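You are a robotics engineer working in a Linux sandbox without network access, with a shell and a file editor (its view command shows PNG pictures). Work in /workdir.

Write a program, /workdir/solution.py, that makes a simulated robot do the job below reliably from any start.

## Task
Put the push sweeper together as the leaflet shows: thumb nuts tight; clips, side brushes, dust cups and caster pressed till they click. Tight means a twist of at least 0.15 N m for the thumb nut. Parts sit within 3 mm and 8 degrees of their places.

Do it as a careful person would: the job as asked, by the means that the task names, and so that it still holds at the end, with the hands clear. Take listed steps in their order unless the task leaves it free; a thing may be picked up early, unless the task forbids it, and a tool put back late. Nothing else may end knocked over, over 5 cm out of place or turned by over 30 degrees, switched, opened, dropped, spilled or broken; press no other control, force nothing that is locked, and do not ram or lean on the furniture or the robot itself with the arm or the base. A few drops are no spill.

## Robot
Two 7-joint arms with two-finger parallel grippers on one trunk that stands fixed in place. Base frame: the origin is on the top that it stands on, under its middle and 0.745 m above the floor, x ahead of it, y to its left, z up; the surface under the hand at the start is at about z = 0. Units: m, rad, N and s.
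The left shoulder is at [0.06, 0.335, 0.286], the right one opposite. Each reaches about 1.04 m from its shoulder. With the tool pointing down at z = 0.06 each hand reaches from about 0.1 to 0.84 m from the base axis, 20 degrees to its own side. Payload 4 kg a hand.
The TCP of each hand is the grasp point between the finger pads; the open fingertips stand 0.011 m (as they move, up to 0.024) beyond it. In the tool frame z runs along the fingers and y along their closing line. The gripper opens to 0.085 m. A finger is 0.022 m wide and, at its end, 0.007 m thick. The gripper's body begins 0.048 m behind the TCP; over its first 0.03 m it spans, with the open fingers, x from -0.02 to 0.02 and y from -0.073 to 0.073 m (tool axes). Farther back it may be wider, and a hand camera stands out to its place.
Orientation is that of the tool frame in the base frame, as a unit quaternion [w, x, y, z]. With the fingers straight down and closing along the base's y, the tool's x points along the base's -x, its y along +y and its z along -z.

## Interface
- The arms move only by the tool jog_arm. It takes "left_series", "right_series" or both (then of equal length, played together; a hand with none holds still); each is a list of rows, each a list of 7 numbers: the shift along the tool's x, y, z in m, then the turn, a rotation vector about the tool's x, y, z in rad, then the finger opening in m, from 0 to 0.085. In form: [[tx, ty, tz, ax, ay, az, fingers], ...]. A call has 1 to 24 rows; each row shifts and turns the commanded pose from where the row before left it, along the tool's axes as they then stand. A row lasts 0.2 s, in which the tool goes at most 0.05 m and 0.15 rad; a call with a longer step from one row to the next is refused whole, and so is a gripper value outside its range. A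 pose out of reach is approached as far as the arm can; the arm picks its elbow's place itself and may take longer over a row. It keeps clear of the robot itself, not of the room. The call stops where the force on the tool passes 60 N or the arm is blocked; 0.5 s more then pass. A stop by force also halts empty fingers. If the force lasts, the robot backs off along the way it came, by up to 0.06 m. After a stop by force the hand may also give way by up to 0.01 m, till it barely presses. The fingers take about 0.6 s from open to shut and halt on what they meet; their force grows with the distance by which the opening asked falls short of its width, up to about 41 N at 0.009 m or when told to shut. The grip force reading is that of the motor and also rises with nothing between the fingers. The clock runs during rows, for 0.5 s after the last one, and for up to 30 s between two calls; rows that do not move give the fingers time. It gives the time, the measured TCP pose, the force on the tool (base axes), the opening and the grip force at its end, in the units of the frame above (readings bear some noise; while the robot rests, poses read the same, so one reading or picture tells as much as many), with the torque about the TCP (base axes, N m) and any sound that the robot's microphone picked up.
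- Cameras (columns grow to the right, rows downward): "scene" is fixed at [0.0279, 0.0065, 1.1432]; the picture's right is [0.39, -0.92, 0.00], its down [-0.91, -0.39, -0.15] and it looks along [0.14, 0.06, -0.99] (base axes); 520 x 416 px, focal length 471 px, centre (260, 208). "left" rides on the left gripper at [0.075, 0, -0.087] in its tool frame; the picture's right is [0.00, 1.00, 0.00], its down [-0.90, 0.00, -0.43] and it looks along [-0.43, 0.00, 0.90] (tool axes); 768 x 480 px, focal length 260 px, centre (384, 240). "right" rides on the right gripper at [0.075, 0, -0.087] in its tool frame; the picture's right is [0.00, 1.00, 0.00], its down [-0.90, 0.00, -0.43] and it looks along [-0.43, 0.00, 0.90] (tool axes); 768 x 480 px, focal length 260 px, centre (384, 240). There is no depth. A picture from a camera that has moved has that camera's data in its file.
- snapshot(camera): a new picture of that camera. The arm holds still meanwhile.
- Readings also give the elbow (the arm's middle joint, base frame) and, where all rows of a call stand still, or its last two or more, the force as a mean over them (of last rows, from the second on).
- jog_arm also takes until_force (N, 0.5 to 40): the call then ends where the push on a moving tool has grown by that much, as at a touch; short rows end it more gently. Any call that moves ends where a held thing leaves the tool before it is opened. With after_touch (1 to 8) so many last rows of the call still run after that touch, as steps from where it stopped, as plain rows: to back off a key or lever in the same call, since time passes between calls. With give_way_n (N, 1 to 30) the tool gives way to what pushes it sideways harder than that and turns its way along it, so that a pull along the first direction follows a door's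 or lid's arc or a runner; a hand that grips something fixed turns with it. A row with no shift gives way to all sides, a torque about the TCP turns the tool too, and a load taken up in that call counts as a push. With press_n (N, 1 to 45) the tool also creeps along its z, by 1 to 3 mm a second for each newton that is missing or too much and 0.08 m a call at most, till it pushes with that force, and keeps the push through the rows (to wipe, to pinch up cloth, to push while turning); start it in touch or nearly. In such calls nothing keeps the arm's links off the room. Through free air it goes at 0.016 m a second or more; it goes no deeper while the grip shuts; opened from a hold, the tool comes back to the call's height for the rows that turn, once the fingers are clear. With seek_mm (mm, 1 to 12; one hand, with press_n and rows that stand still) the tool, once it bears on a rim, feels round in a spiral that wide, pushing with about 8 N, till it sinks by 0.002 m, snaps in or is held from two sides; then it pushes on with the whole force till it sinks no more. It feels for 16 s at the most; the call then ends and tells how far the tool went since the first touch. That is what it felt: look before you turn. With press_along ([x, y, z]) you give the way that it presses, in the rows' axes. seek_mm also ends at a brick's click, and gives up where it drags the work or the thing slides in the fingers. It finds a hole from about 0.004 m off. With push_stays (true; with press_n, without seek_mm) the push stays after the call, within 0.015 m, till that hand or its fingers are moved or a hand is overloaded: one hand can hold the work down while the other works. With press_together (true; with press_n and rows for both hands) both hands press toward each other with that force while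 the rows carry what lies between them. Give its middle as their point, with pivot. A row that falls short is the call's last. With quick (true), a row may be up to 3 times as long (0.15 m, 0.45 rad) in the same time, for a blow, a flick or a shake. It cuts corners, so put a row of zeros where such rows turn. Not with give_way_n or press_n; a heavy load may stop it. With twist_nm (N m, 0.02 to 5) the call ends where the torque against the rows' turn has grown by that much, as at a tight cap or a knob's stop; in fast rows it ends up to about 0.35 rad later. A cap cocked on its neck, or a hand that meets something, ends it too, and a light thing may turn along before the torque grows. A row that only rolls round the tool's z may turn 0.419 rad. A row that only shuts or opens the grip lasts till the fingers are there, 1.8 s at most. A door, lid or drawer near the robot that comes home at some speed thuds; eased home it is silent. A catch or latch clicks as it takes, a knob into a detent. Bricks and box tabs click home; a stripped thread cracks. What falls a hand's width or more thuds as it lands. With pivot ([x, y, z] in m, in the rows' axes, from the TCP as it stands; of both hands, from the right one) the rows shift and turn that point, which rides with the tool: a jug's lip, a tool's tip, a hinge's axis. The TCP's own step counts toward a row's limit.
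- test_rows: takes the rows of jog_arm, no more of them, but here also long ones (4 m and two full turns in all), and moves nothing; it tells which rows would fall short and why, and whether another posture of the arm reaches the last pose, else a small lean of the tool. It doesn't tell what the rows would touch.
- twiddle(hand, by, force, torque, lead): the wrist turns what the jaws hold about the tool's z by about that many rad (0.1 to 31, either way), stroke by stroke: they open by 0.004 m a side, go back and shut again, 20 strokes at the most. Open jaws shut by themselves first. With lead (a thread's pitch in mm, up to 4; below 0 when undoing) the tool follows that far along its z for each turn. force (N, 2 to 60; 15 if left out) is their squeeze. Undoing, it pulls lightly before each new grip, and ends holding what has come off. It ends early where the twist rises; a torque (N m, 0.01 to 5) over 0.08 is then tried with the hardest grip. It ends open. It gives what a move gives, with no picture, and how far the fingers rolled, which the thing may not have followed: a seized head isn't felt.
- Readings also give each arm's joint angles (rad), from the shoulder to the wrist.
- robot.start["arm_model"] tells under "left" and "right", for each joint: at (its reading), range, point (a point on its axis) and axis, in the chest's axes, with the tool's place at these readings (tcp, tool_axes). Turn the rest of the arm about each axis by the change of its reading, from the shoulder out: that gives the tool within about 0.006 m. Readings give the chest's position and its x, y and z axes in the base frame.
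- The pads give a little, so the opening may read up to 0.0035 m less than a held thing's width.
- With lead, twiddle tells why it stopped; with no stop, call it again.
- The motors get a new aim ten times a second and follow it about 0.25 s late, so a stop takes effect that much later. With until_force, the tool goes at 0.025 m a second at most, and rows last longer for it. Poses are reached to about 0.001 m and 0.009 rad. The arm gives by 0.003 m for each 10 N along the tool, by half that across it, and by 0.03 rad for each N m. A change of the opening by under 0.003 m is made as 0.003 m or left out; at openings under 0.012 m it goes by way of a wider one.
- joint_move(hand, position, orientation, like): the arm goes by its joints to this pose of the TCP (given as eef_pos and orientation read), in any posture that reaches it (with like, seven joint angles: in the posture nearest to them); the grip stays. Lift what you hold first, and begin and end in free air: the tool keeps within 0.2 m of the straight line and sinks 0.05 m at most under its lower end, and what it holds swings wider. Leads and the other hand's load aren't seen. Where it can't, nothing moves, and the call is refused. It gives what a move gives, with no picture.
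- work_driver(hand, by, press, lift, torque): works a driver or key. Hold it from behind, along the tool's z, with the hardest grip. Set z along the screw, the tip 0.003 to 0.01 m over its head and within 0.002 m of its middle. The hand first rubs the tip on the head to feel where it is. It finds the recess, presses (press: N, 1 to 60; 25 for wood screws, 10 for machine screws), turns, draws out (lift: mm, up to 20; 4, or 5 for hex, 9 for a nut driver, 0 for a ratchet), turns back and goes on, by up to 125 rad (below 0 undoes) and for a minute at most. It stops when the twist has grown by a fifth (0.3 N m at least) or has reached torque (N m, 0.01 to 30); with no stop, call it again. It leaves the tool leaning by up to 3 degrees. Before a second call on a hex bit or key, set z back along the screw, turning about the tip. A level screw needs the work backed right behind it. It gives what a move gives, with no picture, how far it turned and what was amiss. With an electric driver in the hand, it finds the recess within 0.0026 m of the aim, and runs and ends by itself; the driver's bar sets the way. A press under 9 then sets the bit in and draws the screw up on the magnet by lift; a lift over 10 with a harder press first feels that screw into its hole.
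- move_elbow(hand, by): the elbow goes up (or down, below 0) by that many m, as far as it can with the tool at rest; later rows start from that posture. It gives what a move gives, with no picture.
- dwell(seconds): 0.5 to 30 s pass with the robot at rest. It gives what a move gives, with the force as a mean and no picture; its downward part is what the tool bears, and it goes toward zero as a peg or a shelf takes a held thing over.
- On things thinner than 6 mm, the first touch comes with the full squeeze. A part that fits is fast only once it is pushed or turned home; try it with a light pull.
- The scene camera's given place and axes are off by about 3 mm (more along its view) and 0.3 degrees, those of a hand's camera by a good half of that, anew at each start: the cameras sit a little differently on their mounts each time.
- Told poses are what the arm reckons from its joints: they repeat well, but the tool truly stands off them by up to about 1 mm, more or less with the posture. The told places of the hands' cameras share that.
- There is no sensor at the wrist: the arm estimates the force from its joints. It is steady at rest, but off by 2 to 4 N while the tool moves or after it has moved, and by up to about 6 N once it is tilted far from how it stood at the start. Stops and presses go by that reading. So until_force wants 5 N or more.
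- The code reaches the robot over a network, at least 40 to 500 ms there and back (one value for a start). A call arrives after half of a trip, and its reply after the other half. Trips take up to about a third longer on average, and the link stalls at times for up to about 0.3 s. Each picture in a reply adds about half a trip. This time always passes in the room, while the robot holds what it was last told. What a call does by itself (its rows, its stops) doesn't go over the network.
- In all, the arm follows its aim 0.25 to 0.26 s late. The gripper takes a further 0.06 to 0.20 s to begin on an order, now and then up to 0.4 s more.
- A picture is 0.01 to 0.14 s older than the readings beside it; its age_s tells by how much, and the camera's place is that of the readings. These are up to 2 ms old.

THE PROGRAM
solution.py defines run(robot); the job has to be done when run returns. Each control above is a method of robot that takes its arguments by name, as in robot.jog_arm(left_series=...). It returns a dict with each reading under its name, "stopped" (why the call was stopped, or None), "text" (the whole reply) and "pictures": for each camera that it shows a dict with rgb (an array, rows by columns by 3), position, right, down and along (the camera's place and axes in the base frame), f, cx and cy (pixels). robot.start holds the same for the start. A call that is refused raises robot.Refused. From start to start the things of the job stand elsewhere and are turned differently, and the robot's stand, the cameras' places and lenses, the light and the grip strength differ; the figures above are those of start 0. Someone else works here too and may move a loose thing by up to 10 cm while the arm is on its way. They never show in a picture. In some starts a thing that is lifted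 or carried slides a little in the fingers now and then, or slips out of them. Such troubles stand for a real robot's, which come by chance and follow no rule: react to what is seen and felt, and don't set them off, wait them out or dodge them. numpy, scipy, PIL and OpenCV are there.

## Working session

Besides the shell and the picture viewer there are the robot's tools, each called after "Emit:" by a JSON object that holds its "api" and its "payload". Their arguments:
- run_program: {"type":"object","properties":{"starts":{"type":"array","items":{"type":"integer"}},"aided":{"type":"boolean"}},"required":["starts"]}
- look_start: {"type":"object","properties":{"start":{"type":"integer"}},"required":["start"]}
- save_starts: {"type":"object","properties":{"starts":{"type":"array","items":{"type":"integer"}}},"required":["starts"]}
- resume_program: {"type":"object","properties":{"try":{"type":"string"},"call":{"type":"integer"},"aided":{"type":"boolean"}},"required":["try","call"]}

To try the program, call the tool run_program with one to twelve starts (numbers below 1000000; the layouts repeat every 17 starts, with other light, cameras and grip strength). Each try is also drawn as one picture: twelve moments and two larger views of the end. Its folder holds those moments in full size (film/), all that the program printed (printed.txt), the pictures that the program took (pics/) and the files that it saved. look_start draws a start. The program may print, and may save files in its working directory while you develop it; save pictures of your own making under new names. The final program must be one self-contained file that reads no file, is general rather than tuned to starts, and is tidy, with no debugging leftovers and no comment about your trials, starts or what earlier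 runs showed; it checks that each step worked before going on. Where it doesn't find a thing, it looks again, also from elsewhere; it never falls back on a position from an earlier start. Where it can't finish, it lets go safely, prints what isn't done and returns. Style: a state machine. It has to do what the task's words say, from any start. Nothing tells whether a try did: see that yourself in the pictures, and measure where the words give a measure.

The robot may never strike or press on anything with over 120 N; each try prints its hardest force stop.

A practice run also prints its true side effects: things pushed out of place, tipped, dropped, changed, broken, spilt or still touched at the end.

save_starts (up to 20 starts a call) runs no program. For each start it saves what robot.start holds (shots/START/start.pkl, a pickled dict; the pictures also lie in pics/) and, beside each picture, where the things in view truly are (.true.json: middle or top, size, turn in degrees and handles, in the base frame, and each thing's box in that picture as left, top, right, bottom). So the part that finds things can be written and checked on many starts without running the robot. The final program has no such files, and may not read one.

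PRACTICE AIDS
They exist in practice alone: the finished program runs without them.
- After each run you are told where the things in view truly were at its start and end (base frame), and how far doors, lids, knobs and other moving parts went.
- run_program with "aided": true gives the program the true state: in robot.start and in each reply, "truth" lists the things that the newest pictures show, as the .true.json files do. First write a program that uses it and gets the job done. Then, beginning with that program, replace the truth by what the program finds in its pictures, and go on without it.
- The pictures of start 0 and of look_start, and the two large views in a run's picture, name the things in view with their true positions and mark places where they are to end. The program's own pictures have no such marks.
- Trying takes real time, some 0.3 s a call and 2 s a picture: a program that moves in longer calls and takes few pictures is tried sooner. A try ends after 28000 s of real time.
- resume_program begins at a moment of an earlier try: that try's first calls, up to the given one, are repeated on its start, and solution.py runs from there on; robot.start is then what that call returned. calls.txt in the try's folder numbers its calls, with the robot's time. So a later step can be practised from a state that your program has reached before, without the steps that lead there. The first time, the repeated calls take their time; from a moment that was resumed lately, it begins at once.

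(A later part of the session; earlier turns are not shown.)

```bash
cd /workdir && cat src/d_* src/e_*
```

```text
# ---------------------------------------------------------------- the robot's body

FULL_OPEN = 0.085
CAMERA = pose((0.075, 0, -0.0874), turn(EY * -0.4445) @ turn(EZ * math.pi / 2))
FOCAL, PICTURE_SIZE = 260.0, np.array([768, 480])
POLE = Thing(Shape([rod(50, 0, 90, sides=12), box(-110, 70, -34, 34, 86, 122),
                    prism(circle(22, sides=8), 100, 700, top=circle(22, -145, sides=8)),
                    box(-220, 20, -110, 110, 700, 950)]), np.eye(4))
HAND_BULK = Shape([box(-22, 22, -76, 76, -105, 26), box(-60, 100, -55, 55, -190, -80)])


def tip_reach(opening):
    """How far the fingertips stand beyond the TCP; they swing on links 57.5 mm long."""
    return math.sqrt(0.0575 ** 2 - (opening / 2 - 0.0057) ** 2) - 0.033


@lru_cache(maxsize=None)
def hand_shape(opening_mm):
    """The gripper as its camera sees it, in the tool's frame."""
    half, tip = opening_mm / 2, tip_reach(opening_mm * MM) / MM
    links = np.float32([(half + 1, tip - 38), (half + 15, tip - 37), (half + 32, tip - 46),
                        (70, -80), (70, -105), (5, -105), (5, -75)])
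    solids = [box(-17, 17, -32, 32, -105, -54), rod(39, -160, -100, sides=12)]
    for s in (1, -1):
        solids += [box(-11, 11, s * half, s * (half + 7.5), tip - 38, tip),
                   box(-9, 9, s * (half + 7), s * (half + 13), tip - 45, tip - 6.5),
                   prism(cv2.convexHull(links)[:, 0] * (s, 1), -19.5, 19.5, 0)]
    return Shape(solids)


@lru_cache(maxsize=None)
def hand_beads(opening_mm):
    """Balls (x, y, z, radius) that fill the gripper, in the tool's frame."""
    half, tip = opening_mm / 2, tip_reach(opening_mm * MM) / MM
    finger = [(x, half + y, tip - 0.5, 0.5) for x in (-10.5, -3.5, 3.5, 10.5) for y in (0.5, 7)]
    finger += [(x, half + 3.75, tip - z, 3.75) for x in (-7.5, 0, 7.5) for z in (4, 11, 18, 26)]
    finger += [(x, half + y, tip - z, r) for x in (-4.5, 4.5) for y, z, r in ((9, 10, 4), (11, 20, 7))]
    finger += [(0, half + 14, tip - 33, 12), (0, half + 17, tip - 48, 18), (0, 50, -62, 22), (0, 50, -88, 22)]
    body = [(0, 0, -72, 20), (0, 0, -95, 30), (0, 0, -122, 42), (-42, 0, -103, 28), (79, 10, -99, 23), (79, -10, -99, 23),
            (52, 22, -152, 36), (52, -22, -152, 36)]
    return np.vstack([finger, np.multiply(finger, (1, -1, 1, 1)), body]) * MM


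@lru_cache(maxsize=None)
def link_shape(length_mm, radius_mm):
    return Shape([rod(radius_mm, -0.8 * radius_mm, length_mm + 0.8 * radius_mm, sides=10)])


def link(start, end, radius_mm):
    return Thing(link_shape(round(norm(end - start) / 0.01) * 10, radius_mm), pose(start, aligning(EZ, end - start)))


class Chain:
    """One arm's kinematics, from the model that the robot gives."""

    # the joints between which balls are strung, the share of the way for each ball, their radius
    LIMBS = ((1, 3, (0.3, 0.47, 0.65, 0.82, 1), 0.066), (3, 5, (0.2, 0.4, 0.6, 0.8), 0.056),
             (5, 6, (0, 0.4, 0.75), 0.05))
    UPPER_BEADS, LIMB_BEADS = 5, 12

    def __init__(self, start, side):
        model, chest = start["arm_model"][side], np.array(start["chest position"])
        self.zero, self.limits = np.array(model["at"]), np.array(model["range"])
        self.points, self.axes = np.array(model["point"]) + chest, unit(np.array(model["axis"]))
        self.tool = pose(model["tcp"] + chest, Rotation.from_matrix(np.transpose(model["tool_axes"])).as_matrix())
        points, tools = self.forward(np.zeros((1, 7)))
        self.shoulder = np.r_[points[0, 0, :2], points[0, 1, 2]]
        self.upper, self.fore, self.hand = np.diff([*points[0, [1, 3, 5], 2], tools[0, 2, 3]])
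        turned = [self.forward(np.eye(7)[[k]] * 0.1)[1][0] @ inverse(tools[0]) for k in range(7)]
        self.senses = np.sign([turn_of(frame).sum() for frame in turned])

    def forward(self, postures):
        """The joints' places and the tool's frame for each row of joint angles."""
        axes, place = np.eye(3)[None], np.zeros((len(postures), 3))
        points = []
        for point, axis, angles in zip(self.points, self.axes, (postures - self.zero).T):
            points.append(axes @ point + place)
            axes = axes @ Rotation.from_rotvec(angles[:, None] * axis).as_matrix()
            place = points[-1] - axes @ point
        frames = np.tile(np.eye(4), (len(postures), 1, 1))
        frames[:, :3, :3], frames[:, :3, 3] = axes, place
        return np.stack(points, 1), frames @ self.tool

    def solve(self, tools):
        """Joint angles with the elbow straight up, and how far (rad) they are inside the joints' ranges."""
        wrist = tools[:, :3, 3] - self.hand * tools[:, :3, 2] - self.shoulder
        out, heading = norm(wrist[:, :2]), np.arctan2(wrist[:, 1], wrist[:, 0])
        bend = (out ** 2 + wrist[:, 2] ** 2 - self.upper ** 2 - self.fore ** 2) / (2 * self.upper * self.fore)
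        elbow = np.arccos(np.clip(bend, -1, 1))
        lift = np.arctan2(out, wrist[:, 2]) - np.arctan2(self.fore * np.sin(elbow),
                                                         self.upper + self.fore * np.cos(elbow))
        forearm = Rotation.from_euler("ZY", np.c_[heading, lift + elbow]).as_matrix()
        rest = forearm.transpose(0, 2, 1) @ tools[:, :3, :3] @ turn(EZ * math.pi)
        sign = np.where(rest[:, 0, 2] < 0, -1, 1)
        postures = np.c_[heading, lift, 0 * lift, elbow, np.arctan2(sign * rest[:, 1, 2], sign * rest[:, 0, 2]),
                         sign * np.arccos(np.clip(rest[:, 2, 2], -1, 1)),
                         np.arctan2(sign * rest[:, 2, 1], -sign * rest[:, 2, 0])] * self.senses
        slack = np.minimum(postures - self.limits[:, 0], self.limits[:, 1] - postures)
        slack[:, 3] = np.minimum(slack[:, 3], elbow - 0.25)
        slack[:, 6] -= 0.1
        return postures, np.minimum(slack.min(1), 3 * (out - 0.12))

    def beads(self, postures, opening):
        """The centres (posture, ball, xyz) and the radii of balls that fill the arm and its hand."""
        points, tools = self.forward(postures)
        hand = hand_beads(round(opening / MM))
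        centres = [points[:, [a]] + (points[:, [b]] - points[:, [a]]) * np.reshape(shares, (1, -1, 1))
                   for a, b, shares, _ in self.LIMBS]
        centres.append(hand[:, :3] @ tools[:, :3, :3].transpose(0, 2, 1) + tools[:, None, :3, 3])
        radii = [radius for _, _, shares, radius in self.LIMBS for _ in shares]
        return np.concatenate(centres, 1), np.r_[radii, hand[:, 3]]

    def column(self):
        return link(self.shoulder * (1, 1, 0), self.shoulder, 52)

    def raised_arm(self):
        return link(self.shoulder, self.shoulder + EZ * self.upper, 85)

    def limbs(self, posture):
        points = self.forward(posture[None])[0][0]
        return [link(points[1], points[3], 68), link(points[3], points[5], 60), link(points[5], points[6], 50)]


# ---------------------------------------------------------------- pictures, and fitting shapes to them

SWEEP_REACH = 30


class Viewpoint:
    """A hand camera's place, with the things that block its sight."""

    def __init__(self, frame, blockers):
        self.frame, self.blockers = frame, blockers
        self.focal, self.middle = FOCAL, PICTURE_SIZE / 2 - 0.5

    @property
    def eye(self):
        return self.frame[:3, 3]

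    def project(self, points):
        local = apply(inverse(self.frame), points)
        return local[..., :2] / np.maximum(local[..., 2:], 0.01) * self.focal + self.middle

    def on_level(self, pixels, level):
        """Where the rays through these pixels meet a level plane."""
        rays = np.insert((pixels - self.middle) / self.focal, 2, 1, -1) @ self.frame[:3, :3].T
        return self.eye + rays * (level - self.eye[2]) / np.minimum(rays[..., 2:], -0.05)

    def shows(self, points, others=(), grow=1.5 * MM):
        pixels = self.project(points)
        ahead = (points - self.eye) @ self.frame[:3, 2] > 0.02
        result = ahead & ((pixels > 3) & (pixels < PICTURE_SIZE - 4)).all(1)
        for things, margin in ((self.blockers, grow), (others, -0.1 * MM)):
            for thing in things:
                result[result] = ~thing.hides(self.eye, points[result], margin)
        return result


class View(Viewpoint):
    """A picture, with its colours taken relative to the grey of the table."""

    def __init__(self, picture, mount, blockers):
        axes = Rotation.from_matrix(np.c_[picture["right"], picture["down"], picture["along"]]).as_matrix()
        self.told = pose(picture["position"], axes)
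        super().__init__(self.told @ mount, blockers)
        self.focal, self.middle = picture["f"], np.array([picture["cx"], picture["cy"]]) - 0.5
        image = cv2.GaussianBlur(picture["rgb"].astype(np.float32), (0, 0), 0.6)
        self.image = image / self.grey_of(image)
        soft = np.log(cv2.GaussianBlur(self.image, (0, 0), 1) + 0.15)
        self.tint = soft[..., [0, 2]] - soft[..., [1]]
        self.bright = np.log(cv2.GaussianBlur(self.image.mean(2), (0, 0), 0.7) + 0.02)
        self.light = 0.4 + 0.6 * cv2.GaussianBlur(self.image.mean(2), (0, 0), 6)
        self.grain = np.median(norm(np.diff(self.image[:240], axis=1)))
        self.edge_maps = None

    @staticmethod
    def grey_of(image):
        pixels = cv2.resize(image, None, fx=0.125, fy=0.125, interpolation=cv2.INTER_AREA).reshape(-1, 3) + 1
        pixels = pixels[pixels.sum(1) > 0.5 * np.percentile(pixels.sum(1), 80)]
        grey = np.ones(3, np.float32)
        for spread in (0.35, 0.2, 0.12):
            tint = np.ptp(np.log(pixels / grey), axis=1)
            grey = np.median(pixels[tint <= max(spread, np.percentile(tint, 10))], 0)
        return grey

    def sample(self, layer, pixels):
        column, row = np.clip(np.round(pixels), 0, PICTURE_SIZE - 1).astype(int).T
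        return layer[row.T, column.T]

    def strength(self, slope, light):
        """0 for a change of colour that may be grain, up to 1 for a clear edge."""
        return np.clip((slope - 1.2 * self.grain) / (0.11 * light), 0, 1)

    def edges_across(self, pixels, normals, reach):
        """Steps along each pixel's normal, and at each step: the strength of an edge there and its finer offset."""
        steps = np.arange(-reach - 1, reach + 1.01, 0.5)
        profile = 0
        for aside in (-1, 0, 1):
            line = (pixels + aside * normals[:, ::-1] * (1, -1))[:, None] + normals[:, None] * steps[:, None]
            profile = profile + cv2.remap(self.image, line.astype(np.float32), None, cv2.INTER_LINEAR,
                                          borderMode=cv2.BORDER_REPLICATE) / 3
        slope = norm(profile[:, 2:] - profile[:, :-2])
        strength = self.strength(slope, self.sample(self.light, pixels)[:, None])[:, 1:-1]
        before, here, after = slope[:, :-2], slope[:, 1:-1], slope[:, 2:]
        finer = np.clip(0.25 * (before - after) / np.minimum(before - 2 * here + after, -1e-6), -0.5, 0.5)
        return steps[2:-2], strength * ((here > before) & (here >= after)), finer

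    def nearest_edges(self, pixels, normals, reach):
        """How far along its normal each pixel has to go to an edge, and that edge's strength."""
        steps, strength, finer = self.edges_across(pixels, normals, reach)
        best = np.arange(len(pixels)), np.argmax(strength * np.exp(-1.4 * (steps / reach) ** 2), 1)
        return steps[best[1]] + finer[best], strength[best]

    def edges_facing(self):
        """Maps of the edges' strength, one for each of eight directions of their normal."""
        if self.edge_maps is None:
            right, down = (cv2.Sobel(self.image, -1, *order, scale=1 / 8) for order in ((1, 0), (0, 1)))
            slopes = [norm(right * math.cos(a) + down * math.sin(a)) for a in np.arange(8) * math.pi / 8]
            maps = [self.strength(slopes[k] - slopes[k - 4], 2 * self.light) for k in range(8)]
            self.edge_maps = np.array([np.pad(cv2.GaussianBlur(np.float32(m), (0, 0), 0.7), SWEEP_REACH) for m in maps])
        return self.edge_maps


class Outline:
    """The points on a thing's edges that a view shows."""

    def __init__(self, view, thing, others=(), most=2500):
        self.view, shape = view, thing.shape
        facing = shape.in_sight(apply(inverse(thing.frame), view.eye))
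        facing = facing[::1 + len(facing) // most]
        chosen = facing[view.shows(apply(thing.frame, shape.points[facing]), others)]
        self.share = len(chosen) / max(len(facing), 1)
        self.points, self.steps = shape.points[chosen], shape.tangents[chosen] * shape.lengths[chosen, None]

    def __len__(self):
        return len(self.points)

    def drawn(self, frame):
        """Pixels, normals and the lengths of edge (px) that they stand for."""
        pixels = self.view.project(apply(frame, self.points))
        along = (self.view.project(apply(frame, self.points + 0.1 * self.steps)) - pixels) * 10
        return pixels, unit(along)[:, ::-1] * (1, -1), np.minimum(norm(along), 4)

    def rates(self, frame, normals, about):
        """How fast the points move along their normals (px), for shifts and for turns about a point."""
        points = apply(frame, self.points)
        local = apply(inverse(self.view.frame), points)
        pull = np.c_[normals, -np.sum(normals * local[:, :2], 1) / local[:, 2]] * self.view.focal / local[:, 2:]
        pull = pull @ self.view.frame[:3, :3].T
        return np.c_[pull, np.cross(points - about, pull)]

    def misfit(self, frame, reach, about):
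        """Gaps to the picture's edges (px), their weights and their rates."""
        pixels, normals, lengths = self.drawn(frame)
        gaps, strength = self.view.nearest_edges(pixels, normals, reach)
        return gaps, strength * lengths / 3, self.rates(frame, normals, about)

    def search(self, thing, spans, axes=np.eye(3)):
        """Tries a whole grid of small shifts and turns, within spans along and about these axes."""
        if len(self) < 8:
            return thing.frame
        basis = np.kron(np.eye(2), axes)
        pixels, normals, lengths = self.drawn(thing.frame)
        rates = self.rates(thing.frame, normals, thing.centre) @ basis
        counts = np.minimum(np.round(spans * np.sqrt(np.mean(rates ** 2, 0)) / 0.7), 10).astype(int)
        moves = np.stack(np.meshgrid(*[np.arange(-n, n + 1) / max(n, 1) for n in counts]), -1).reshape(-1, 6)
        some = slice(None, None, 1 + len(self) // 500)
        offsets = np.float32(rates[some] * spans) @ np.float32(moves.T)
        reach = int(min(np.abs(offsets).max(), 40)) + 2
        strength = np.float32(self.view.edges_across(pixels[some], normals[some], reach)[1])
        strength = cv2.GaussianBlur(strength, (9, 1), 1.8)
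        steps = np.clip(np.round(2 * (offsets + reach)).astype(np.int32), 0, 4 * reach)
        scores = lengths[some] @ np.take_along_axis(strength, steps, 1) * (1 - 0.04 * np.sum(moves ** 2, 1))
        return nudged(thing.frame, basis @ (moves[scores.argmax()] * spans), thing.centre)

    def slid(self, frame, shifts):
        """Roughly how well the outline lies on edges, for each of these shifts over the picture (whole px)."""
        maps, (pixels, normals, lengths) = self.view.edges_facing(), self.drawn(frame)
        strides = np.array([1, maps.shape[2]])
        facing = np.round(np.arctan2(normals[:, 1], normals[:, 0]) * 8 / math.pi).astype(int) % 8
        spots = (np.clip(np.round(pixels).astype(int), 0, PICTURE_SIZE - 1) + SWEEP_REACH) @ strides + facing * maps[0].size
        return np.float32(lengths / lengths.sum()) @ maps.take(spots[:, None] + np.clip(shifts, -SWEEP_REACH, SWEEP_REACH) @ strides)

    def agreement(self, frame):
        """The share of the outline that lies on edges of the picture."""
        if len(self) < 8:
            return 0.0
        pixels, normals, lengths = self.drawn(frame)
        gaps, strength = self.view.nearest_edges(pixels, normals, 2)
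        return float(lengths @ (strength * np.exp(-0.5 * (gaps / 0.8) ** 2)) / lengths.sum())


def robust_step(gaps, weights, rates, stiffness, so_far, scale):
    """The step that closes the gaps, disregarding odd ones, against springs that pull back to the first guess."""
    step = np.zeros(rates.shape[1])
    for _ in range(5):
        trust = weights / (1 + ((gaps - rates @ step) / scale) ** 2) ** 2
        step = np.linalg.solve(rates.T @ (rates * trust[:, None]) + np.diag(stiffness),
                               rates.T @ (trust * gaps) - stiffness * so_far)
    return step


def leeway(shifts_mm, turns_deg):
    return np.r_[np.multiply(shifts_mm, MM), np.multiply(turns_deg, DEG)] + 1e-7


ON_TABLE = leeway((20, 20, 0), (0, 0, 20))
UNCALIBRATED = leeway((20, 20, 4), (0.6, 0.6, 20))


def settle(outlines, thing, free, axes=np.eye(3), reaches=(4, 3, 2, 2)):
    """Moves a thing onto the edges in the views of its outlines, within a leeway along and about these axes."""
    frame, about = thing.frame, thing.centre
    basis, moved = np.kron(np.eye(2), axes), np.zeros(6)
    outlines = [outline for outline in outlines if len(outline) >= 8]
    for reach in reaches if outlines else ():
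        gaps, weights, rates = map(np.concatenate, zip(*(outline.misfit(frame, reach, about) for outline in outlines)))
        moved = moved + robust_step(gaps, weights, rates @ basis, free ** -2, moved, 0.3 * reach)
        frame = nudged(thing.frame, basis @ moved, about)
    return frame


def fit(view, thing, free=ON_TABLE, axes=np.eye(3), others=()):
    """A thing's frame, fitted to the picture, and how well it agrees with it."""
    outline = Outline(view, thing, others)
    frame = settle([outline], thing, free, axes)
    return frame, outline.agreement(frame)


def refit(view, thing, spans, free, axes=np.eye(3), others=()):
    """Like fit, for a thing that may be off by as much as the spans."""
    outline = Outline(view, thing, others)
    starts = thing, thing.at(outline.search(thing, spans, axes))
    frames = [settle([outline], start, free, axes, (3, 2, 2, 2)) for start in starts]
    return max(((frame, outline.agreement(frame)) for frame in frames), key=lambda result: result[1])


def sweep(view, thing, yaws, reach, others=()):
    """Turns a thing on the table and slides it over the picture by up to reach px; gives its best frame."""
    centre = thing.centre
    span = np.arange(-reach, reach + 1, 1 + reach // 10)
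    shifts = np.stack(np.meshgrid(span, span), -1).reshape(-1, 2)
    best, best_frame, outline, outline_yaw = -1, thing.frame, None, math.inf
    for yaw in yaws:
        frame = nudged(thing.frame, np.r_[0, 0, 0, 0, 0, yaw], centre)
        if abs(yaw - outline_yaw) > 20 * DEG:
            outline, outline_yaw = Outline(view, thing.at(frame), others, 300), yaw
        if len(outline) < 8:
            continue
        scores = outline.slid(frame, shifts)
        if scores.max() > best:
            best = scores.max()
            best_frame = shifted(frame, view.on_level(view.project(centre) + shifts[scores.argmax()], centre[2]) - centre)
    return best_frame


def calibrate(views, shell, mount):
    """Finds a camera's seat on its hand, from views of the shell that are turned differently."""
    about = shell.centre
    matrix = np.diag(np.r_[leeway((20, 20, 0.3), (0.15, 0.15, 10)), leeway((3, 3, 3), (0.4, 0.4, 0.4))] ** -2)
    vector, agreements = np.zeros(12), []
    for view in views:
        guess = sweep(view, shell, np.arange(-2, 2.1) * DEG, 9)
        frame, agreement = max((fit(view, shell.at(shifted(guess, (view.eye - about) * share)), UNCALIBRATED)
                                for share in (-0.015, 0, 0.015)), key=lambda result: result[1])
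        gaps, weights, rates = Outline(view, shell.at(frame)).misfit(frame, 2, about)
        weights = weights / (1 + (gaps / 0.6) ** 2) ** 2 * (agreement > 0.35)
        gaps = gaps + rates @ np.r_[shell.at(frame).centre - about, turn_of(frame @ inverse(shell.frame))]
        about_eye, axes = rates[:, 3:] + np.cross(about - view.eye, rates[:, :3]), view.frame[:3, :3]
        rates = np.c_[rates, -rates[:, :3] @ axes, -about_eye @ axes]
        matrix, vector = matrix + rates.T @ (rates * weights[:, None]), vector + rates.T @ (weights * gaps)
    step = np.linalg.solve(matrix, vector)
    frame, mount = nudged(shell.frame, step[:6], about), mount @ nudged(np.eye(4), step[6:], np.zeros(3))
    for view in views:
        view.frame = view.told @ mount
        agreements.append(Outline(view, shell.at(frame)).agreement(frame))
    return mount, flat_pose(*frame[:2, 3], yaw_of(frame)), min(agreements)


# ---------------------------------------------------------------- finding the shell and the leaflet

def table_grid(step):
    return np.mgrid[-0.4:0.9:step, -0.95:0.95:step, 0:1].reshape(3, -1).T, np.mgrid[-0.4:0.9:step, -0.95:0.95:step].shape[1:]


def find_shell(views):
    """The shell's frame and its agreement, from the teal that the views show on the table."""
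    step = 0.006
    cells, size = table_grid(step)
    cells[:, 2] = 0.012
    votes = np.zeros(len(cells), np.float32)
    for view in views:
        shown = np.flatnonzero(view.shows(cells))
        red, blue = view.sample(view.tint, view.project(cells[shown])).T
        votes[shown] += np.where((red < -0.25) & (blue > red + 0.15) & (blue < 0.15), 1, -1)
    votes = np.sign(votes).reshape(size)
    around = np.mgrid[-33:34, -33:34].reshape(2, -1).T * step
    best = -math.inf
    for yaw in np.arange(0, 180, 4) * DEG:
        beyond = (np.abs(around @ turn(EZ * yaw)[:2, :2]) - (0.095, 0.137)).max(1).reshape(67, 67)
        scores = cv2.filter2D(votes, -1, np.float32((beyond < 0) * 2.0 - (beyond < 0.025)))
        if scores.max() > best:
            best, guess = scores.max(), flat_pose(*cells[scores.argmax(), :2], yaw)
    view = max(views, key=lambda v: v.shows(apply(guess, SHELL.points[::20])).sum())
    trials = [sweep(view, Thing(SHELL, guess @ spun(EZ * flip)), np.arange(-6, 7, 1.5) * DEG, 9) for flip in (0, math.pi)]
    return max((fit(view, Thing(SHELL, frame)) for frame in trials), key=lambda result: result[1])


def find_leaflet(views, shell):
    """The leaflet's frame and how well its drawings are seen there; it stands somewhere beyond the shell."""
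    inked = [(s + ds, y + dy, 0) for s, y in LEAFLET_DRAWINGS for ds in (-8, 8) for dy in (-16, 0, 16)]
    blank = [(s, y, 0) for s in (9, 97, 169, 262, 290) for y in range(-200, 201, 40)]
    blank += [(s, y, 0) for s in (45, 133, 218) for y in (-250, -210, 210, 250)]
    spots = apply(LEAFLET_FACE, np.array(inked + blank) * MM)
    worth = np.r_[np.ones(len(inked)), np.full(len(blank), -len(inked) / len(blank))]
    colours = []
    for view in views:
        colourful = np.clip((norm(view.tint) - 0.1) / 0.1, 0, 1)
        pixels = np.mgrid[0:PICTURE_SIZE[1]:4, 0:PICTURE_SIZE[0]:4].reshape(2, -1)[::-1].T
        rays = np.insert((pixels - view.middle) / view.focal, 2, 1, 1)
        clear = view.shows(apply(view.frame, 0.25 * rays)).reshape(PICTURE_SIZE[::-1] // 4)
        clear = cv2.resize(clear.astype(np.float32), tuple(PICTURE_SIZE))
        colours.append((cv2.GaussianBlur(colourful, (0, 0), 2) - 0.4) * clear)

    def scores(places, yaw):
        points = places[:, None] + spots @ turn(EZ * yaw).T
        return sum(view.sample(colour, view.project(points)) for view, colour in zip(views, colours)) @ worth

    heading = math.atan2(*shell[1::-1, 3]) if shell[:2, 0] @ shell[:2, 3] < 0 else yaw_of(shell)
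    frame = flat_pose(*shell[:2, 3], heading) @ pose((0.27, 0, 0))
    for (depth, width, sway), step in (((0.15, 0.3, 36), 0.015), ((0.02, 0.02, 6), 0.004)):
        places = apply(frame, np.mgrid[-depth:depth:step, -width:width:step, 0:1].reshape(3, -1).T)
        yaws = yaw_of(frame) + np.linspace(-sway, sway, 13) * DEG
        table = np.array([scores(places, yaw) for yaw in yaws])
        k, j = np.unravel_index(table.argmax(), table.shape)
        frame = flat_pose(*places[j, :2], yaws[k])
    return frame, table.max() / len(inked)
```

```bash
cd /workdir && cat src/f_* src/g_*
```

```text
# ---------------------------------------------------------------- the kinds of part

def both_sides(x, y, z):
    return [pose(np.array([x, side * y, z]) * MM) for side in (1, -1)]


def in_the_middle(x, z):
    return [pose(np.array([x, 0, z]) * MM)]


def spins_about(axis, degrees):
    return np.array([spun(axis * angle * DEG) for angle in degrees])


ROUND = spins_about(EZ, range(0, 360, 15))
END_FOR_END = spins_about(EZ, (0, 180))
ONE_WAY = spins_about(EZ, (0,))
ROLLING = np.vstack([spins_about(EY, range(0, 360, 10)) @ spin for spin in END_FOR_END])
UPRIGHT, OVERTURNED, ON_SIDE, ON_END = -EZ, EZ, EX, EY
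GEAR_DOWNS = (UPRIGHT, EX + 0.55 * EZ, OVERTURNED)
TILTS = (0, 10, -10, 20, -20, 30, -30, 45, -45)


@dataclass
class Grasps:
    """Frames of the tool in a part's frame, and the part's width between the pads in each."""
    frames: np.ndarray
    widths: np.ndarray

    def __add__(self, other):
        return Grasps(np.vstack([self.frames, other.frames]), np.r_[self.widths, other.widths])

    def __getitem__(self, rows):
        return Grasps(self.frames[rows], self.widths[rows])


def from_above(width, level, tilts=TILTS, spots=(0,), yaws=(90,)):
    """Grasps in which the pads reach down to a level (mm) and close along y, turned by a yaw."""
    frames = []
    for yaw, spot, tilt in itertools.product(yaws, spots, np.multiply(tilts, DEG)):
        aside = np.clip(15 * math.sin(tilt), -10, 10)
        touch = pose(np.array([spot, 0, level + abs(math.sin(tilt)) * (11 - abs(aside))]) * MM, turn(EY * tilt) @ DOWN)
        frames.append(spun(EZ * yaw * DEG) @ touch @ pose((aside * MM, 0, -tip_reach(width * MM))))
    return Grasps(np.array(frames), np.full(len(frames), width * MM))


def from_all_round(width, axes, points):
    """Grasps that close along one of the axes, with the ends of the pads on one of the points (mm)."""
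    frames = [pose(np.multiply(point, MM), aligning(EY, axis)) @ spin
              @ pose((aside * MM, 0, depth * MM - tip_reach(width * MM)))
              for axis, point, spin in itertools.product(axes, points, spins_about(EY, range(0, 360, 15)))
              for aside, depth in itertools.product((-7, -3.5, 0, 3.5, 7), (3.5, 7))]
    return Grasps(np.array(frames), np.full(len(frames), width * MM))


@dataclass(eq=False)
class Kind:
    """How a part looks, how it is held, and where and how it goes into the shell."""
    name: str
    shape: Shape
    places: list                # its frames in the finished shell
    entry: float                # how far above its place it first meets the shell
    tint: tuple                 # log of red and of blue over green
    shade: tuple                # the range of the log of its brightness over the table's
    period: float               # the turn about its z after which it looks the same
    spins: np.ndarray           # the turns of it that make no difference to its place
    downs: tuple                # the directions in its frame on which it can rest, from easy to awkward
    grasps: Grasps              # to fit it with
    pinches: Grasps             # to take it up with, however it lies
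    rights_itself: int = 0      # from how many degrees it falls back upright
    clicks: bool = False
    perch: float = None         # the height of its frame on the stand that it comes on
    stand: Shape = None
    painted: slice = field(default_factory=lambda: slice(None))     # the solids that have its colour
    doubt: float = 0.4          # the score that other things reach as such a part
    rests: list = field(init=False)

    def __post_init__(self):
        facets = ConvexHull(self.shape.corners).equations
        self.rests = []
        for down in self.downs:
            *normal, offset = facets[np.argmax(facets[:, :3] @ unit(down))]
            self.rests.append(pose((0, 0, -offset), aligning(np.array(normal), -EZ)))

    @property
    def likenesses(self):
        """The turns about its z after which it looks the same."""
        return spins_about(EZ, np.arange(0, 359, self.period / DEG or 1))

    @property
    def is_grey(self):
        return norm(np.array(self.tint)) < 0.2


@dataclass(eq=False)
class Part(Thing):
    kind: Kind
    fitted: bool = False
    score: float = 0.0          # in the view that gave its frame
    seen_from: float = math.inf
    sightings: tuple = ()       # pairs of an eye and a score
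    studied: bool = False       # its frame comes from several views at once
    askew: bool = False         # it lies on other things, not in one of its rests

    @property
    def evidence(self):
        return sum(max(score - self.kind.doubt, 0) for _, score in self.sightings)

    @property
    def is_sure(self):
        return self.studied or self.evidence >= 0.38

    @property
    def trust(self):
        return (self.score - 0.3) / math.sqrt(max(self.seen_from, 0.3))

    @property
    def is_upright(self):
        return (self.frame @ self.kind.spins)[:, 2, 2].max() > 0.99 and not self.askew

    @property
    def stand(self):
        """The stand on which it lies, if any."""
        if self.kind.perch and self.is_upright and abs(self.frame[2, 3] - self.kind.perch) < 2.5 * MM:
            return Thing(self.kind.stand, flat_pose(*self.frame[:2, 3], math.atan2(-self.frame[0, 1], self.frame[1, 1])))
        return None


def gear_kind(name, teeth, radius, x, y, tint, shade, shaft=None):
    return Kind(name, gear_shape(teeth, radius, shaft), both_sides(x, y, 11), 16 * MM, tint, shade, math.tau / teeth,
                ROUND, GEAR_DOWNS[:2 if shaft else 3], from_above(14, 10),
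                from_all_round(14, [EX], [(0, 0, 16)]) + from_all_round(2 * radius + 6, [EX], [(0, 0, 4)]), 30)


SMALL_GEAR = gear_kind("small gear", 12, 9.8, 6, 90, (0.01, -0.02), (-0.45, 0.45))
MIDDLE_GEAR = gear_kind("middle gear", 14, 11.8, 28.4, 76, (0.19, -0.7), (-1, 0.3))
LARGE_GEAR = gear_kind("large gear", 20, 17.7, 61.1, 86.5, (-0.24, 0.43), (-1.2, 0.2), shaft=38)
COMB = Kind(
    "comb", comb_shape(), in_the_middle(15.75, 4.2), 16 * MM, (-0.35, -0.34), (-1.4, 0), 180 * DEG,
    END_FOR_END, (UPRIGHT, ON_END, ON_SIDE), from_above(10, 6),
    from_all_round(10, [EX], [(0, 0, 18)]) + from_all_round(37, [EZ, -EZ], [(3, 0, 18.5)]))
ROLLER = Kind(
    "roller", roller_shape(), in_the_middle(-19, 31.1), 9 * MM, (0.23, 0.47), (-1, 0.2), 180 * DEG,
    ROLLING, (UPRIGHT,), from_above(43, -5, TILTS[:7], (-30, 30)),
    from_above(43, -5, TILTS, (-45, -15, 15, 45)), perch=0.033, stand=cradle_shape(85, 63, 75))
WHEEL = Kind(
    "wheel", wheel_shape(), both_sides(-19, 112.25, 31.1), 32 * MM, (0.01, 0.03), (-1.8, -0.45), 180 * DEG,
    ROLLING, (UPRIGHT, EY - 0.4 * EZ), from_above(14, 9, (0,), yaws=(0,)),
    from_above(14, 9, (0,), yaws=(0,)) + from_all_round(52, [EX], [(0, 0, 0)]),
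    perch=0.033, stand=cradle_shape(28, 8.5, 15.5))
CLIP = Kind(
    "clip", clip_shape(), both_sides(-19, 85.5, 29), 8.2 * MM, (0.52, -0.48), (-0.9, 0.4), 180 * DEG,
    END_FOR_END, (UPRIGHT, ON_SIDE, ON_END, OVERTURNED), from_above(26.6, 5),
    from_all_round(26.6, [EX], [(0, 0, 10), (0, 10, 10), (0, -10, 10)]) + from_all_round(34, [EY], [(0, 0, 13.5)]),
    20, clicks=True, doubt=0.58)
COVER = Kind(
    "cover", cover_shape(), in_the_middle(61.1, 31.5), 17.5 * MM, (0.01, -0.01), (0.15, 0.9), 180 * DEG,
    END_FOR_END, (UPRIGHT,), from_above(46, -2) + from_above(46, 1.5, (0, 10, -10)),
    from_above(46, 1.5, TILTS[:7], (-30, 0, 30)), perch=0.01, stand=Shape([box(-32, 32, -70, 70, 0, 3)]), doubt=0.5)
NUT = Kind(
    "thumb nut", nut_shape(), both_sides(61.1, 27, 37.5), 8.2 * MM, (0, 0.03), (-1.8, -0.3), 0,
    ROUND, (UPRIGHT, ON_SIDE), from_above(25.2, 3, (0,)), from_all_round(25.2, [EX], [(0, 0, 12)]), 20)
BRUSH = Kind(
    "side brush", brush_shape(), both_sides(61.1, 86.5, 39), 10 * MM, (0.83, -0.02), (-1.3, 0.2), 120 * DEG,
    ROUND, (UPRIGHT, OVERTURNED), from_above(27.8, 3, spots=(-7, 7)),
    from_all_round(27.8, [EX], [(0, 0, 4), (0, 0, 11)]), 90, clicks=True, painted=slice(1))
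CASTER = Kind(
    "caster", caster_shape(), in_the_middle(-69, 30), 9 * MM, (0, 0.01), (-0.7, 0.15), 0,
    ROUND, (UPRIGHT, ON_SIDE), from_above(22, 3), from_all_round(22, [EX], [(0, 0, 14)]), 10, clicks=True)
CUP = Kind(
    "dust cup", cup_shape(), both_sides(-68.9, 64.45, 4.2), 16 * MM, (-0.05, 0.06), (-0.7, 0.5), 360 * DEG,
    ONE_WAY, (UPRIGHT, ON_END, -ON_END, OVERTURNED, ON_SIDE, -ON_SIDE),
    from_above(40, 26, spots=(-9, 9), yaws=(90, -90)),
    from_all_round(40, [EX, -EX], [(0, 0, 29), (0, 0, 5)]) + from_all_round(34, [EZ, -EZ], [(0, 0, 17)]),
    20, clicks=True)
KINDS = (SMALL_GEAR, MIDDLE_GEAR, LARGE_GEAR, COMB, ROLLER, WHEEL, CLIP, COVER, NUT, BRUSH, CASTER, CUP)


# ---------------------------------------------------------------- finding the parts

def disc(radius):
    return cv2.getStructuringElement(cv2.MORPH_ELLIPSE, (2 * radius + 1,) * 2)


def silhouette(view, thing, solids=slice(None)):
    """A window of the picture round a thing, and the pixels in it that these of its solids cover."""
    around = view.project(thing.corners)
    low = np.clip(around.min(0) - 9, 0, PICTURE_SIZE - 1).astype(int)
    high = np.clip(around.max(0) + 11, low + 1, PICTURE_SIZE).astype(int)
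    mask = np.zeros((high - low)[::-1], np.uint8)
    for solid in thing.shape.solids[solids]:
        pixels = np.clip(np.round(view.project(apply(thing.frame, solid.corners))), -9999, 9999) - low
        cv2.fillConvexPoly(mask, cv2.convexHull(np.int32(pixels)), 1)
    return np.s_[low[1]:high[1], low[0]:high[0]], mask


def paint_of(view, kind, shade):
    """The pixels that have about the colour of such a part."""
    colourful = norm(view.tint) > 0.19
    if not kind.is_grey:
        hue = np.arctan2(view.tint[..., 1], view.tint[..., 0])
        return colourful & (np.abs(hue - math.atan2(*kind.tint[::-1])) < 16 * DEG)
    return ~colourful & (shade > kind.shade[0]) & (shade < kind.shade[1])


def ends_match(view, caster):
    """1 if the caster's ball glints and its bore is dark, as far as they are in sight; less if not."""
    def brightness(points):
        return view.sample(view.bright, view.project(apply(caster.frame, points)))

    eye = apply(inverse(caster.frame), view.eye)
    ball = np.array([(*spot, z) for radius, z in ((6.5, 22), (4.5, 24.5), (2, 25.8)) for spot in circle(radius)]) * MM
    ball = ball[~caster.shape.hides(eye, ball, -MM)]
    bore, rim = (brightness(np.insert(circle(radius), 2, 0, 1) * MM) for radius in (2, 7.5))
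    glint = np.ptp(brightness(ball)) if len(ball) > 20 else 1
    depth = np.median(rim) - bore.max() if unit(eye)[2] < -0.35 else 1
    return np.interp(glint, (0.15, 0.45), (0.75, 1)) * np.interp(depth, (0, 0.15), (0.75, 1))


def ways_to_lie(kind):
    """Each rest of a part, with the yaws that tell its looks apart."""
    for rest in [pose((0, 0, kind.perch or 0))] * bool(kind.perch) + kind.rests:
        period = kind.period if abs(rest[2, 2]) > 0.99 else math.tau
        yield rest, np.arange(0, period + 1e-3, np.clip(2.5 * MM / kind.shape.radius, 2 * DEG, period / 4 + 1e-2))


class Finder:
    """Picks the parts that lie on the table out of one view: blobs of their colour give guesses, their edges decide."""

    def __init__(self, view, others):
        self.view, self.others = view, others
        pixels = np.mgrid[2:PICTURE_SIZE[1]:4, 2:PICTURE_SIZE[0]:4].reshape(2, -1)[::-1].T
        ground = view.on_level(pixels, 0.005)
        near = norm(ground - view.eye) < min(0.75, 2.4 * view.eye[2])
        clear = (view.shows(ground, others, 3 * MM) & near).reshape(PICTURE_SIZE[::-1] // 4)
        self.clear = cv2.resize(np.uint8(clear), tuple(PICTURE_SIZE), interpolation=cv2.INTER_NEAREST) > 0
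        self.free = self.clear.copy()
        coarse = np.uint8(np.clip(np.exp(view.bright[2::4, 2::4]) * 110, 1, 255))
        coarse[~clear] = (np.indices(clear.shape).sum(0) % 2 * 255)[~clear]
        table = cv2.medianBlur(coarse, 2 * int(0.02 * view.focal / view.eye[2]) + 1)
        self.shade = view.bright - np.log(np.clip(cv2.resize(table, tuple(PICTURE_SIZE)), 10, 128) / 110)
        detail = cv2.GaussianBlur(self.shade, (0, 0), 0.8) - cv2.GaussianBlur(self.shade, (0, 0), 2.5)
        self.busy = np.abs(detail) > 0.035 + 0.5 * view.grain
        self.paints = {kind: paint_of(view, kind, self.shade) for kind in KINDS}
        grey, soft = norm(view.tint) <= 0.19, cv2.GaussianBlur(view.tint, (0, 0), 1.5)
        self.paints[CUP] = grey & (soft[..., 1] - soft[..., 0] > 0.06)
        self.paints[SMALL_GEAR] = self.paints[CASTER] = grey & (
            cv2.morphologyEx(np.uint8(self.busy), cv2.MORPH_CLOSE, disc(3)) > 0)

    def guesses(self, kind):
        """The middle of each blob that has about the size of such a part, and how far from it to search (px)."""
        paint = cv2.morphologyEx(np.uint8(self.paints[kind] & self.free), cv2.MORPH_OPEN, disc(1))
        _, _, stats, middles = cv2.connectedComponentsWithStats(paint)
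        size = np.sort(np.ptp(np.vstack([solid.corners for solid in kind.shape.solids[kind.painted]]), axis=0))
        found = []
        for area, middle in zip(stats[1:, cv2.CC_STAT_AREA], middles[1:]):
            place = self.view.on_level(middle, 0.015)
            scale = self.view.focal / ((place - self.view.eye) @ self.view.frame[:3, 2])
            if 0.3 * size[0] * size[2] < area / scale ** 2 < 3.5 * size[1] * size[2]:
                found.append((area / scale ** 2, middle, int(np.clip(0.3 * size[2] * scale, 6, SWEEP_REACH))))
        return [guess[1:] for guess in sorted(found, key=lambda guess: -guess[0])[:10]]

    def judged(self, part):
        """The part, fitted to the picture and given a score from 0 to 1."""
        view, kind = self.view, part.kind
        outline = Outline(view, part, self.others, 400)
        frame = settle([outline], part, ON_TABLE, reaches=(3, 2, 2))
        if part.shape.radius > 0.048 and len(outline) >= 8 and abs(frame[2, 1]) < 0.3:
            slid = [frame @ pose(EY * by) for by in np.arange(-0.4, 0.4, 0.0125) * part.shape.radius]
            part = part.at(max(slid, key=outline.agreement))
            outline = Outline(view, part, self.others, 400)
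            frame = settle([outline], part, ON_TABLE, reaches=(3, 2, 2))
        part = replace(part, frame=frame, seen_from=float(norm(part.centre - view.eye)), score=0.0, sightings=())
        window, whole = silhouette(view, part)
        inside = (cv2.erode(silhouette(view, part, kind.painted)[1], disc(1)) > 0) & self.clear[window]
        ring = (cv2.dilate(whole, disc(8)) > cv2.dilate(whole, disc(4))) & self.free[window]
        if inside.sum() < 30 or ring.sum() < 30 or outline.share < 0.7:
            return part
        shade, tint = np.median(self.shade[window][inside]), np.median(view.tint[window][inside], 0)
        paint = self.paints[kind][window]
        crowding = (self.busy[window] | paint if kind.is_grey and kind is not CUP else paint)[ring].mean()
        part.score = outline.agreement(frame) * (1 - max(0, crowding - 0.15) * (0.5 if kind.perch else 1))
        part.score *= np.clip(1 + 4 * min(shade - kind.shade[0], kind.shade[1] - shade), 0, 1)
        if kind.is_grey:
            part.score *= np.clip(2 - norm(tint - kind.tint) / 0.07, 0, 1)
        else:
            part.score *= min(1, paint[inside].mean() / 0.75, norm(tint) / norm(np.array(kind.tint)) / 0.6)
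        if kind in (ROLLER, WHEEL) and part.is_upright:
            red, blue = view.tint[window][ring].T
            on_wood = np.mean((red > 0.05) & (blue < -0.1)) > 0.08
            part.score *= 1 if on_wood == bool(part.stand) else 0.75
        part.score *= ends_match(view, part) if kind is CASTER else 1
        return part

    def best_at(self, kind, middle, reach):
        """The way in which such a part lies at this pixel, if it does."""
        best = None
        for order, (rest, yaws) in enumerate(ways_to_lie(kind)):
            part = Part(kind.shape, rest, kind)
            part.frame = shifted(rest, self.view.on_level(middle, part.centre[2]) - part.centre)
            part = max((self.judged(part.at(sweep(self.view, part, some, reach, self.others)))
                        for some in np.array_split(yaws, 2 if yaws[-1] > 5 else 1)), key=lambda p: p.score)
            part.score *= 0.96 if order and kind is not CASTER else 1
            if best is None or part.score > best.score:
                best = part
            if (order or not kind.perch) and (best.score > 0.85 or best.score < 0.12 and kind.is_grey):
                break
        return best

    def shows_plainly(self, part):
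        """Whether the part could not have been missed, if it still lay there."""
        if norm(part.centre - self.view.eye) > max(0.35, part.seen_from):
            return False
        return (self.view.shows(part.corners[::5], self.others).all()
                and self.view.sample(self.clear, self.view.project(part.centre)))

    def parts(self, known=()):
        """All the parts that the view shows; those that are known are also tried where they lay."""
        known = [part for part in known if part.score and self.view.shows(part.centre[None], self.others)[0]]
        found, candidates = [], []

        def accept(least):
            for part in sorted(candidates, key=lambda p: -p.score):
                window, whole = silhouette(self.view, part)
                if part.score > least and self.free[window][(whole > 0) & self.clear[window]].mean() > 0.5:
                    found.append(part)
                    self.free[window][cv2.dilate(whole, disc(3)) > 0] = False

        for kinds in ([k for k in KINDS if not k.is_grey], (COVER, CUP), (WHEEL,), (NUT, SMALL_GEAR, CASTER)):
            candidates += [self.judged(part) for part in known if part.kind in kinds]
            candidates += [self.best_at(kind, *guess) for kind in kinds for guess in self.guesses(kind)]
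            accept(0.6 if kinds[0].is_grey else 0.45)
        accept(0.4)
        return found


def lattice(half, step):
    """Offsets within half a box's size."""
    return np.stack(np.meshgrid(*[np.arange(-(h // step), h // step + 0.5) * step for h in half]), -1).reshape(-1, 3)


class Locator:
    """Finds one part in several views at once, where one view can't tell how it lies."""

    UNKNOWN = 0.3

    def __init__(self, kind, views, others):
        self.kind, self.views, self.others = kind, views, others
        self.paints = [self.paint_in(view) for view in views]
        self.chance = np.random.default_rng(0)
        body = Shape(kind.shape.solids[kind.painted])
        flesh = self.chance.uniform(body.low, body.high, (3000, 3))
        flesh = flesh[(body.distance(flesh) < -0.7 * MM)]
        self.flesh = flesh[:600][np.argsort(-norm(flesh[:600] - body.centre))[:400:5]]

    def paint_in(self, view):
        """1 where the picture has the part's colour and nothing known has it, 0 where it has another."""
        kind, lighter = self.kind, view.bright + np.where(view.bright < -0.4, 0.4, 0) * (self.kind.shade[1] > 0)
        paint = np.float32(paint_of(view, kind, lighter))
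        alike = [part for part in self.others if isinstance(part, Part) and (
            part.kind is kind or part.kind.is_grey and kind.is_grey
            and min(kind.shade[1], part.kind.shade[1]) > max(kind.shade[0], part.kind.shade[0]))]
        telling = np.full(paint.shape, not (kind.is_grey and kind.shade[0] < 0 < kind.shade[1]))
        for thing in self.others:
            window, mask = silhouette(view, thing)
            telling[window] |= mask > 0
        for thing in alike:
            window, mask = silhouette(view, thing)
            telling[window] &= cv2.dilate(mask, disc(2)) == 0
        paint[~telling] *= self.UNKNOWN
        window, mask = silhouette(view, view.blockers[0])
        paint[window][cv2.dilate(mask, disc(3)) > 0] = self.UNKNOWN
        return paint

    def votes(self, points, paints):
        return np.mean([view.sample(paint, view.project(points)) for view, paint in zip(self.views, paints)], 0)

    def outlines(self, part, most):
        return [outline for outline in (Outline(view, part, self.others, most) for view in self.views) if len(outline) >= 8]

    def slid(self, frame, offsets):
        """The frame, moved by the offset that brings its outlines nearest to edges, with a rough score."""
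        part = Thing(self.kind.shape, frame)
        scores, shares = np.zeros(len(offsets)), 0.5
        for outline in self.outlines(part, 160):
            shifts = outline.view.project(part.centre + offsets) - outline.view.project(part.centre)
            scores, shares = scores + outline.share * outline.slid(frame, np.round(shifts).astype(int)), shares + outline.share
        return scores.max() / shares, shifted(frame, offsets[scores.argmax()])

    def judged(self, frame, free):
        """The part, fitted to all the views from this frame and given a score from 0 to 1."""
        kind = self.kind
        part = Part(kind.shape, frame, kind, studied=True)
        part.frame = settle(self.outlines(part, 250), part, free, reaches=(5, 4, 3))
        if 0 < kind.period < math.pi:
            spins = spins_about(EZ, np.linspace(0, kind.period / DEG, 30 if kind is BRUSH else 5, endpoint=False))
            part.frame = max((self.slid(part.frame @ spin, np.zeros((1, 3))) for spin in spins), key=lambda s: s[0])[1]
        part.frame = settle(self.outlines(part, 400), part, free, reaches=(3, 2, 2))
        outlines, flesh = self.outlines(part, 400), apply(part.frame, self.flesh)
        shares = np.array([outline.share for outline in outlines])
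        if shares.sum() > 1:
            agreements = [outline.agreement(part.frame) * (ends_match(outline.view, part) if kind is CASTER else 1)
                          for outline in outlines]
            paint = np.concatenate([view.sample(paint, view.project(flesh[view.shows(flesh, self.others)]))
                                    for view, paint in zip(self.views, self.paints)] + [[0]])
            sunk = -min([thing.distance(flesh).min() for thing in self.others] + [part.corners[:, 2].min()])
            part.score = shares @ agreements / shares.sum() * min(1, np.mean(paint > 0) / 0.75)
            part.score *= np.interp(sunk, (1.5 * MM, 5 * MM), (1, 0.5))
            part.seen_from = min(norm(view.eye - part.centre) for view in self.views)
        return part

    def best_of(self, frames, offsets, free, count):
        trials = sorted((self.slid(frame, offsets) for frame in frames), key=lambda trial: -trial[0])[:count]
        return max((self.judged(frame, free) for _, frame in trials), key=lambda part: part.score)

    def at_rest(self, near):
        """The part in one of its rests on the table, close to a point."""
        frames = [flat_pose(0, 0, yaw) @ rest for rest, yaws in ways_to_lie(self.kind) for yaw in yaws]
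        frames = [shifted(frame, (near - apply(frame, self.kind.shape.centre)) * (1, 1, 0)) for frame in frames]
        return self.best_of(frames, lattice((0.0125, 0.0125, 0), MM), leeway((5, 5, 0.7), (0.5, 0.5, 10)), 10)

    def askew(self, cells):
        """The part in any pose, where its colour shows among these points."""
        votes, found = self.votes(cells, [cv2.GaussianBlur(paint, (0, 0), 4) for paint in self.paints]), []
        while not found or len(found) < 3 and votes.max() > 0.4 and max(part.score for part in found) < 0.6:
            peak = cells[votes.argmax()]
            votes[norm(cells - peak) < 0.025] = 0
            found.append(self.best_of(self.filling(peak), lattice((0.0045,) * 3, 1.5 * MM), leeway((5,) * 3, (15,) * 3), 20))
        part = max(found, key=lambda part: part.score)
        part.askew = True
        return part

    def filling(self, point):
        """Various frames in which the part holds this point and is covered by its colour in all the views."""
        paints, draw = [cv2.GaussianBlur(paint, (0, 0), 1.5) for paint in self.paints], self.chance
        flesh = self.flesh - self.kind.shape.centre

        def merit(axes, centres):
            points = flesh @ axes.transpose(0, 2, 1) + centres[:, None]
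            return self.votes(points, paints).mean(1) + 30 * np.minimum(points[..., 2].min(1), 0)

        axes = Rotation.from_quat(draw.normal(size=(4000, 4))).as_matrix()
        centres = point - np.einsum("nij,nj->ni", axes, draw.choice(flesh, len(axes))) * draw.uniform(size=(len(axes), 1))
        merits = merit(axes, centres)
        axes, centres, merits = (array[np.argsort(-merits)[:300]] for array in (axes, centres, merits))
        for scale in np.geomspace(4 * MM, 0.7 * MM, 40):
            turns = Rotation.from_rotvec(draw.normal(0, 0.6 * scale / self.kind.shape.radius, centres.shape))
            trial = turns.as_matrix() @ axes, centres + draw.normal(0, 0.6 * scale, centres.shape)
            new = merit(*trial)
            better = new > merits
            axes[better], centres[better], merits[better] = trial[0][better], trial[1][better], new[better]
        frames, symmetry = [], self.kind.spins[:, :3, :3]
        for k in np.argsort(-merits):
            if len(frames) < 60 and all(np.sum((f[:3, :3] @ symmetry) * axes[k], (1, 2)).max() < 2.93 for f in frames):
                frames.append(pose(centres[k] - axes[k] @ self.kind.shape.centre, axes[k]))
        return frames
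```

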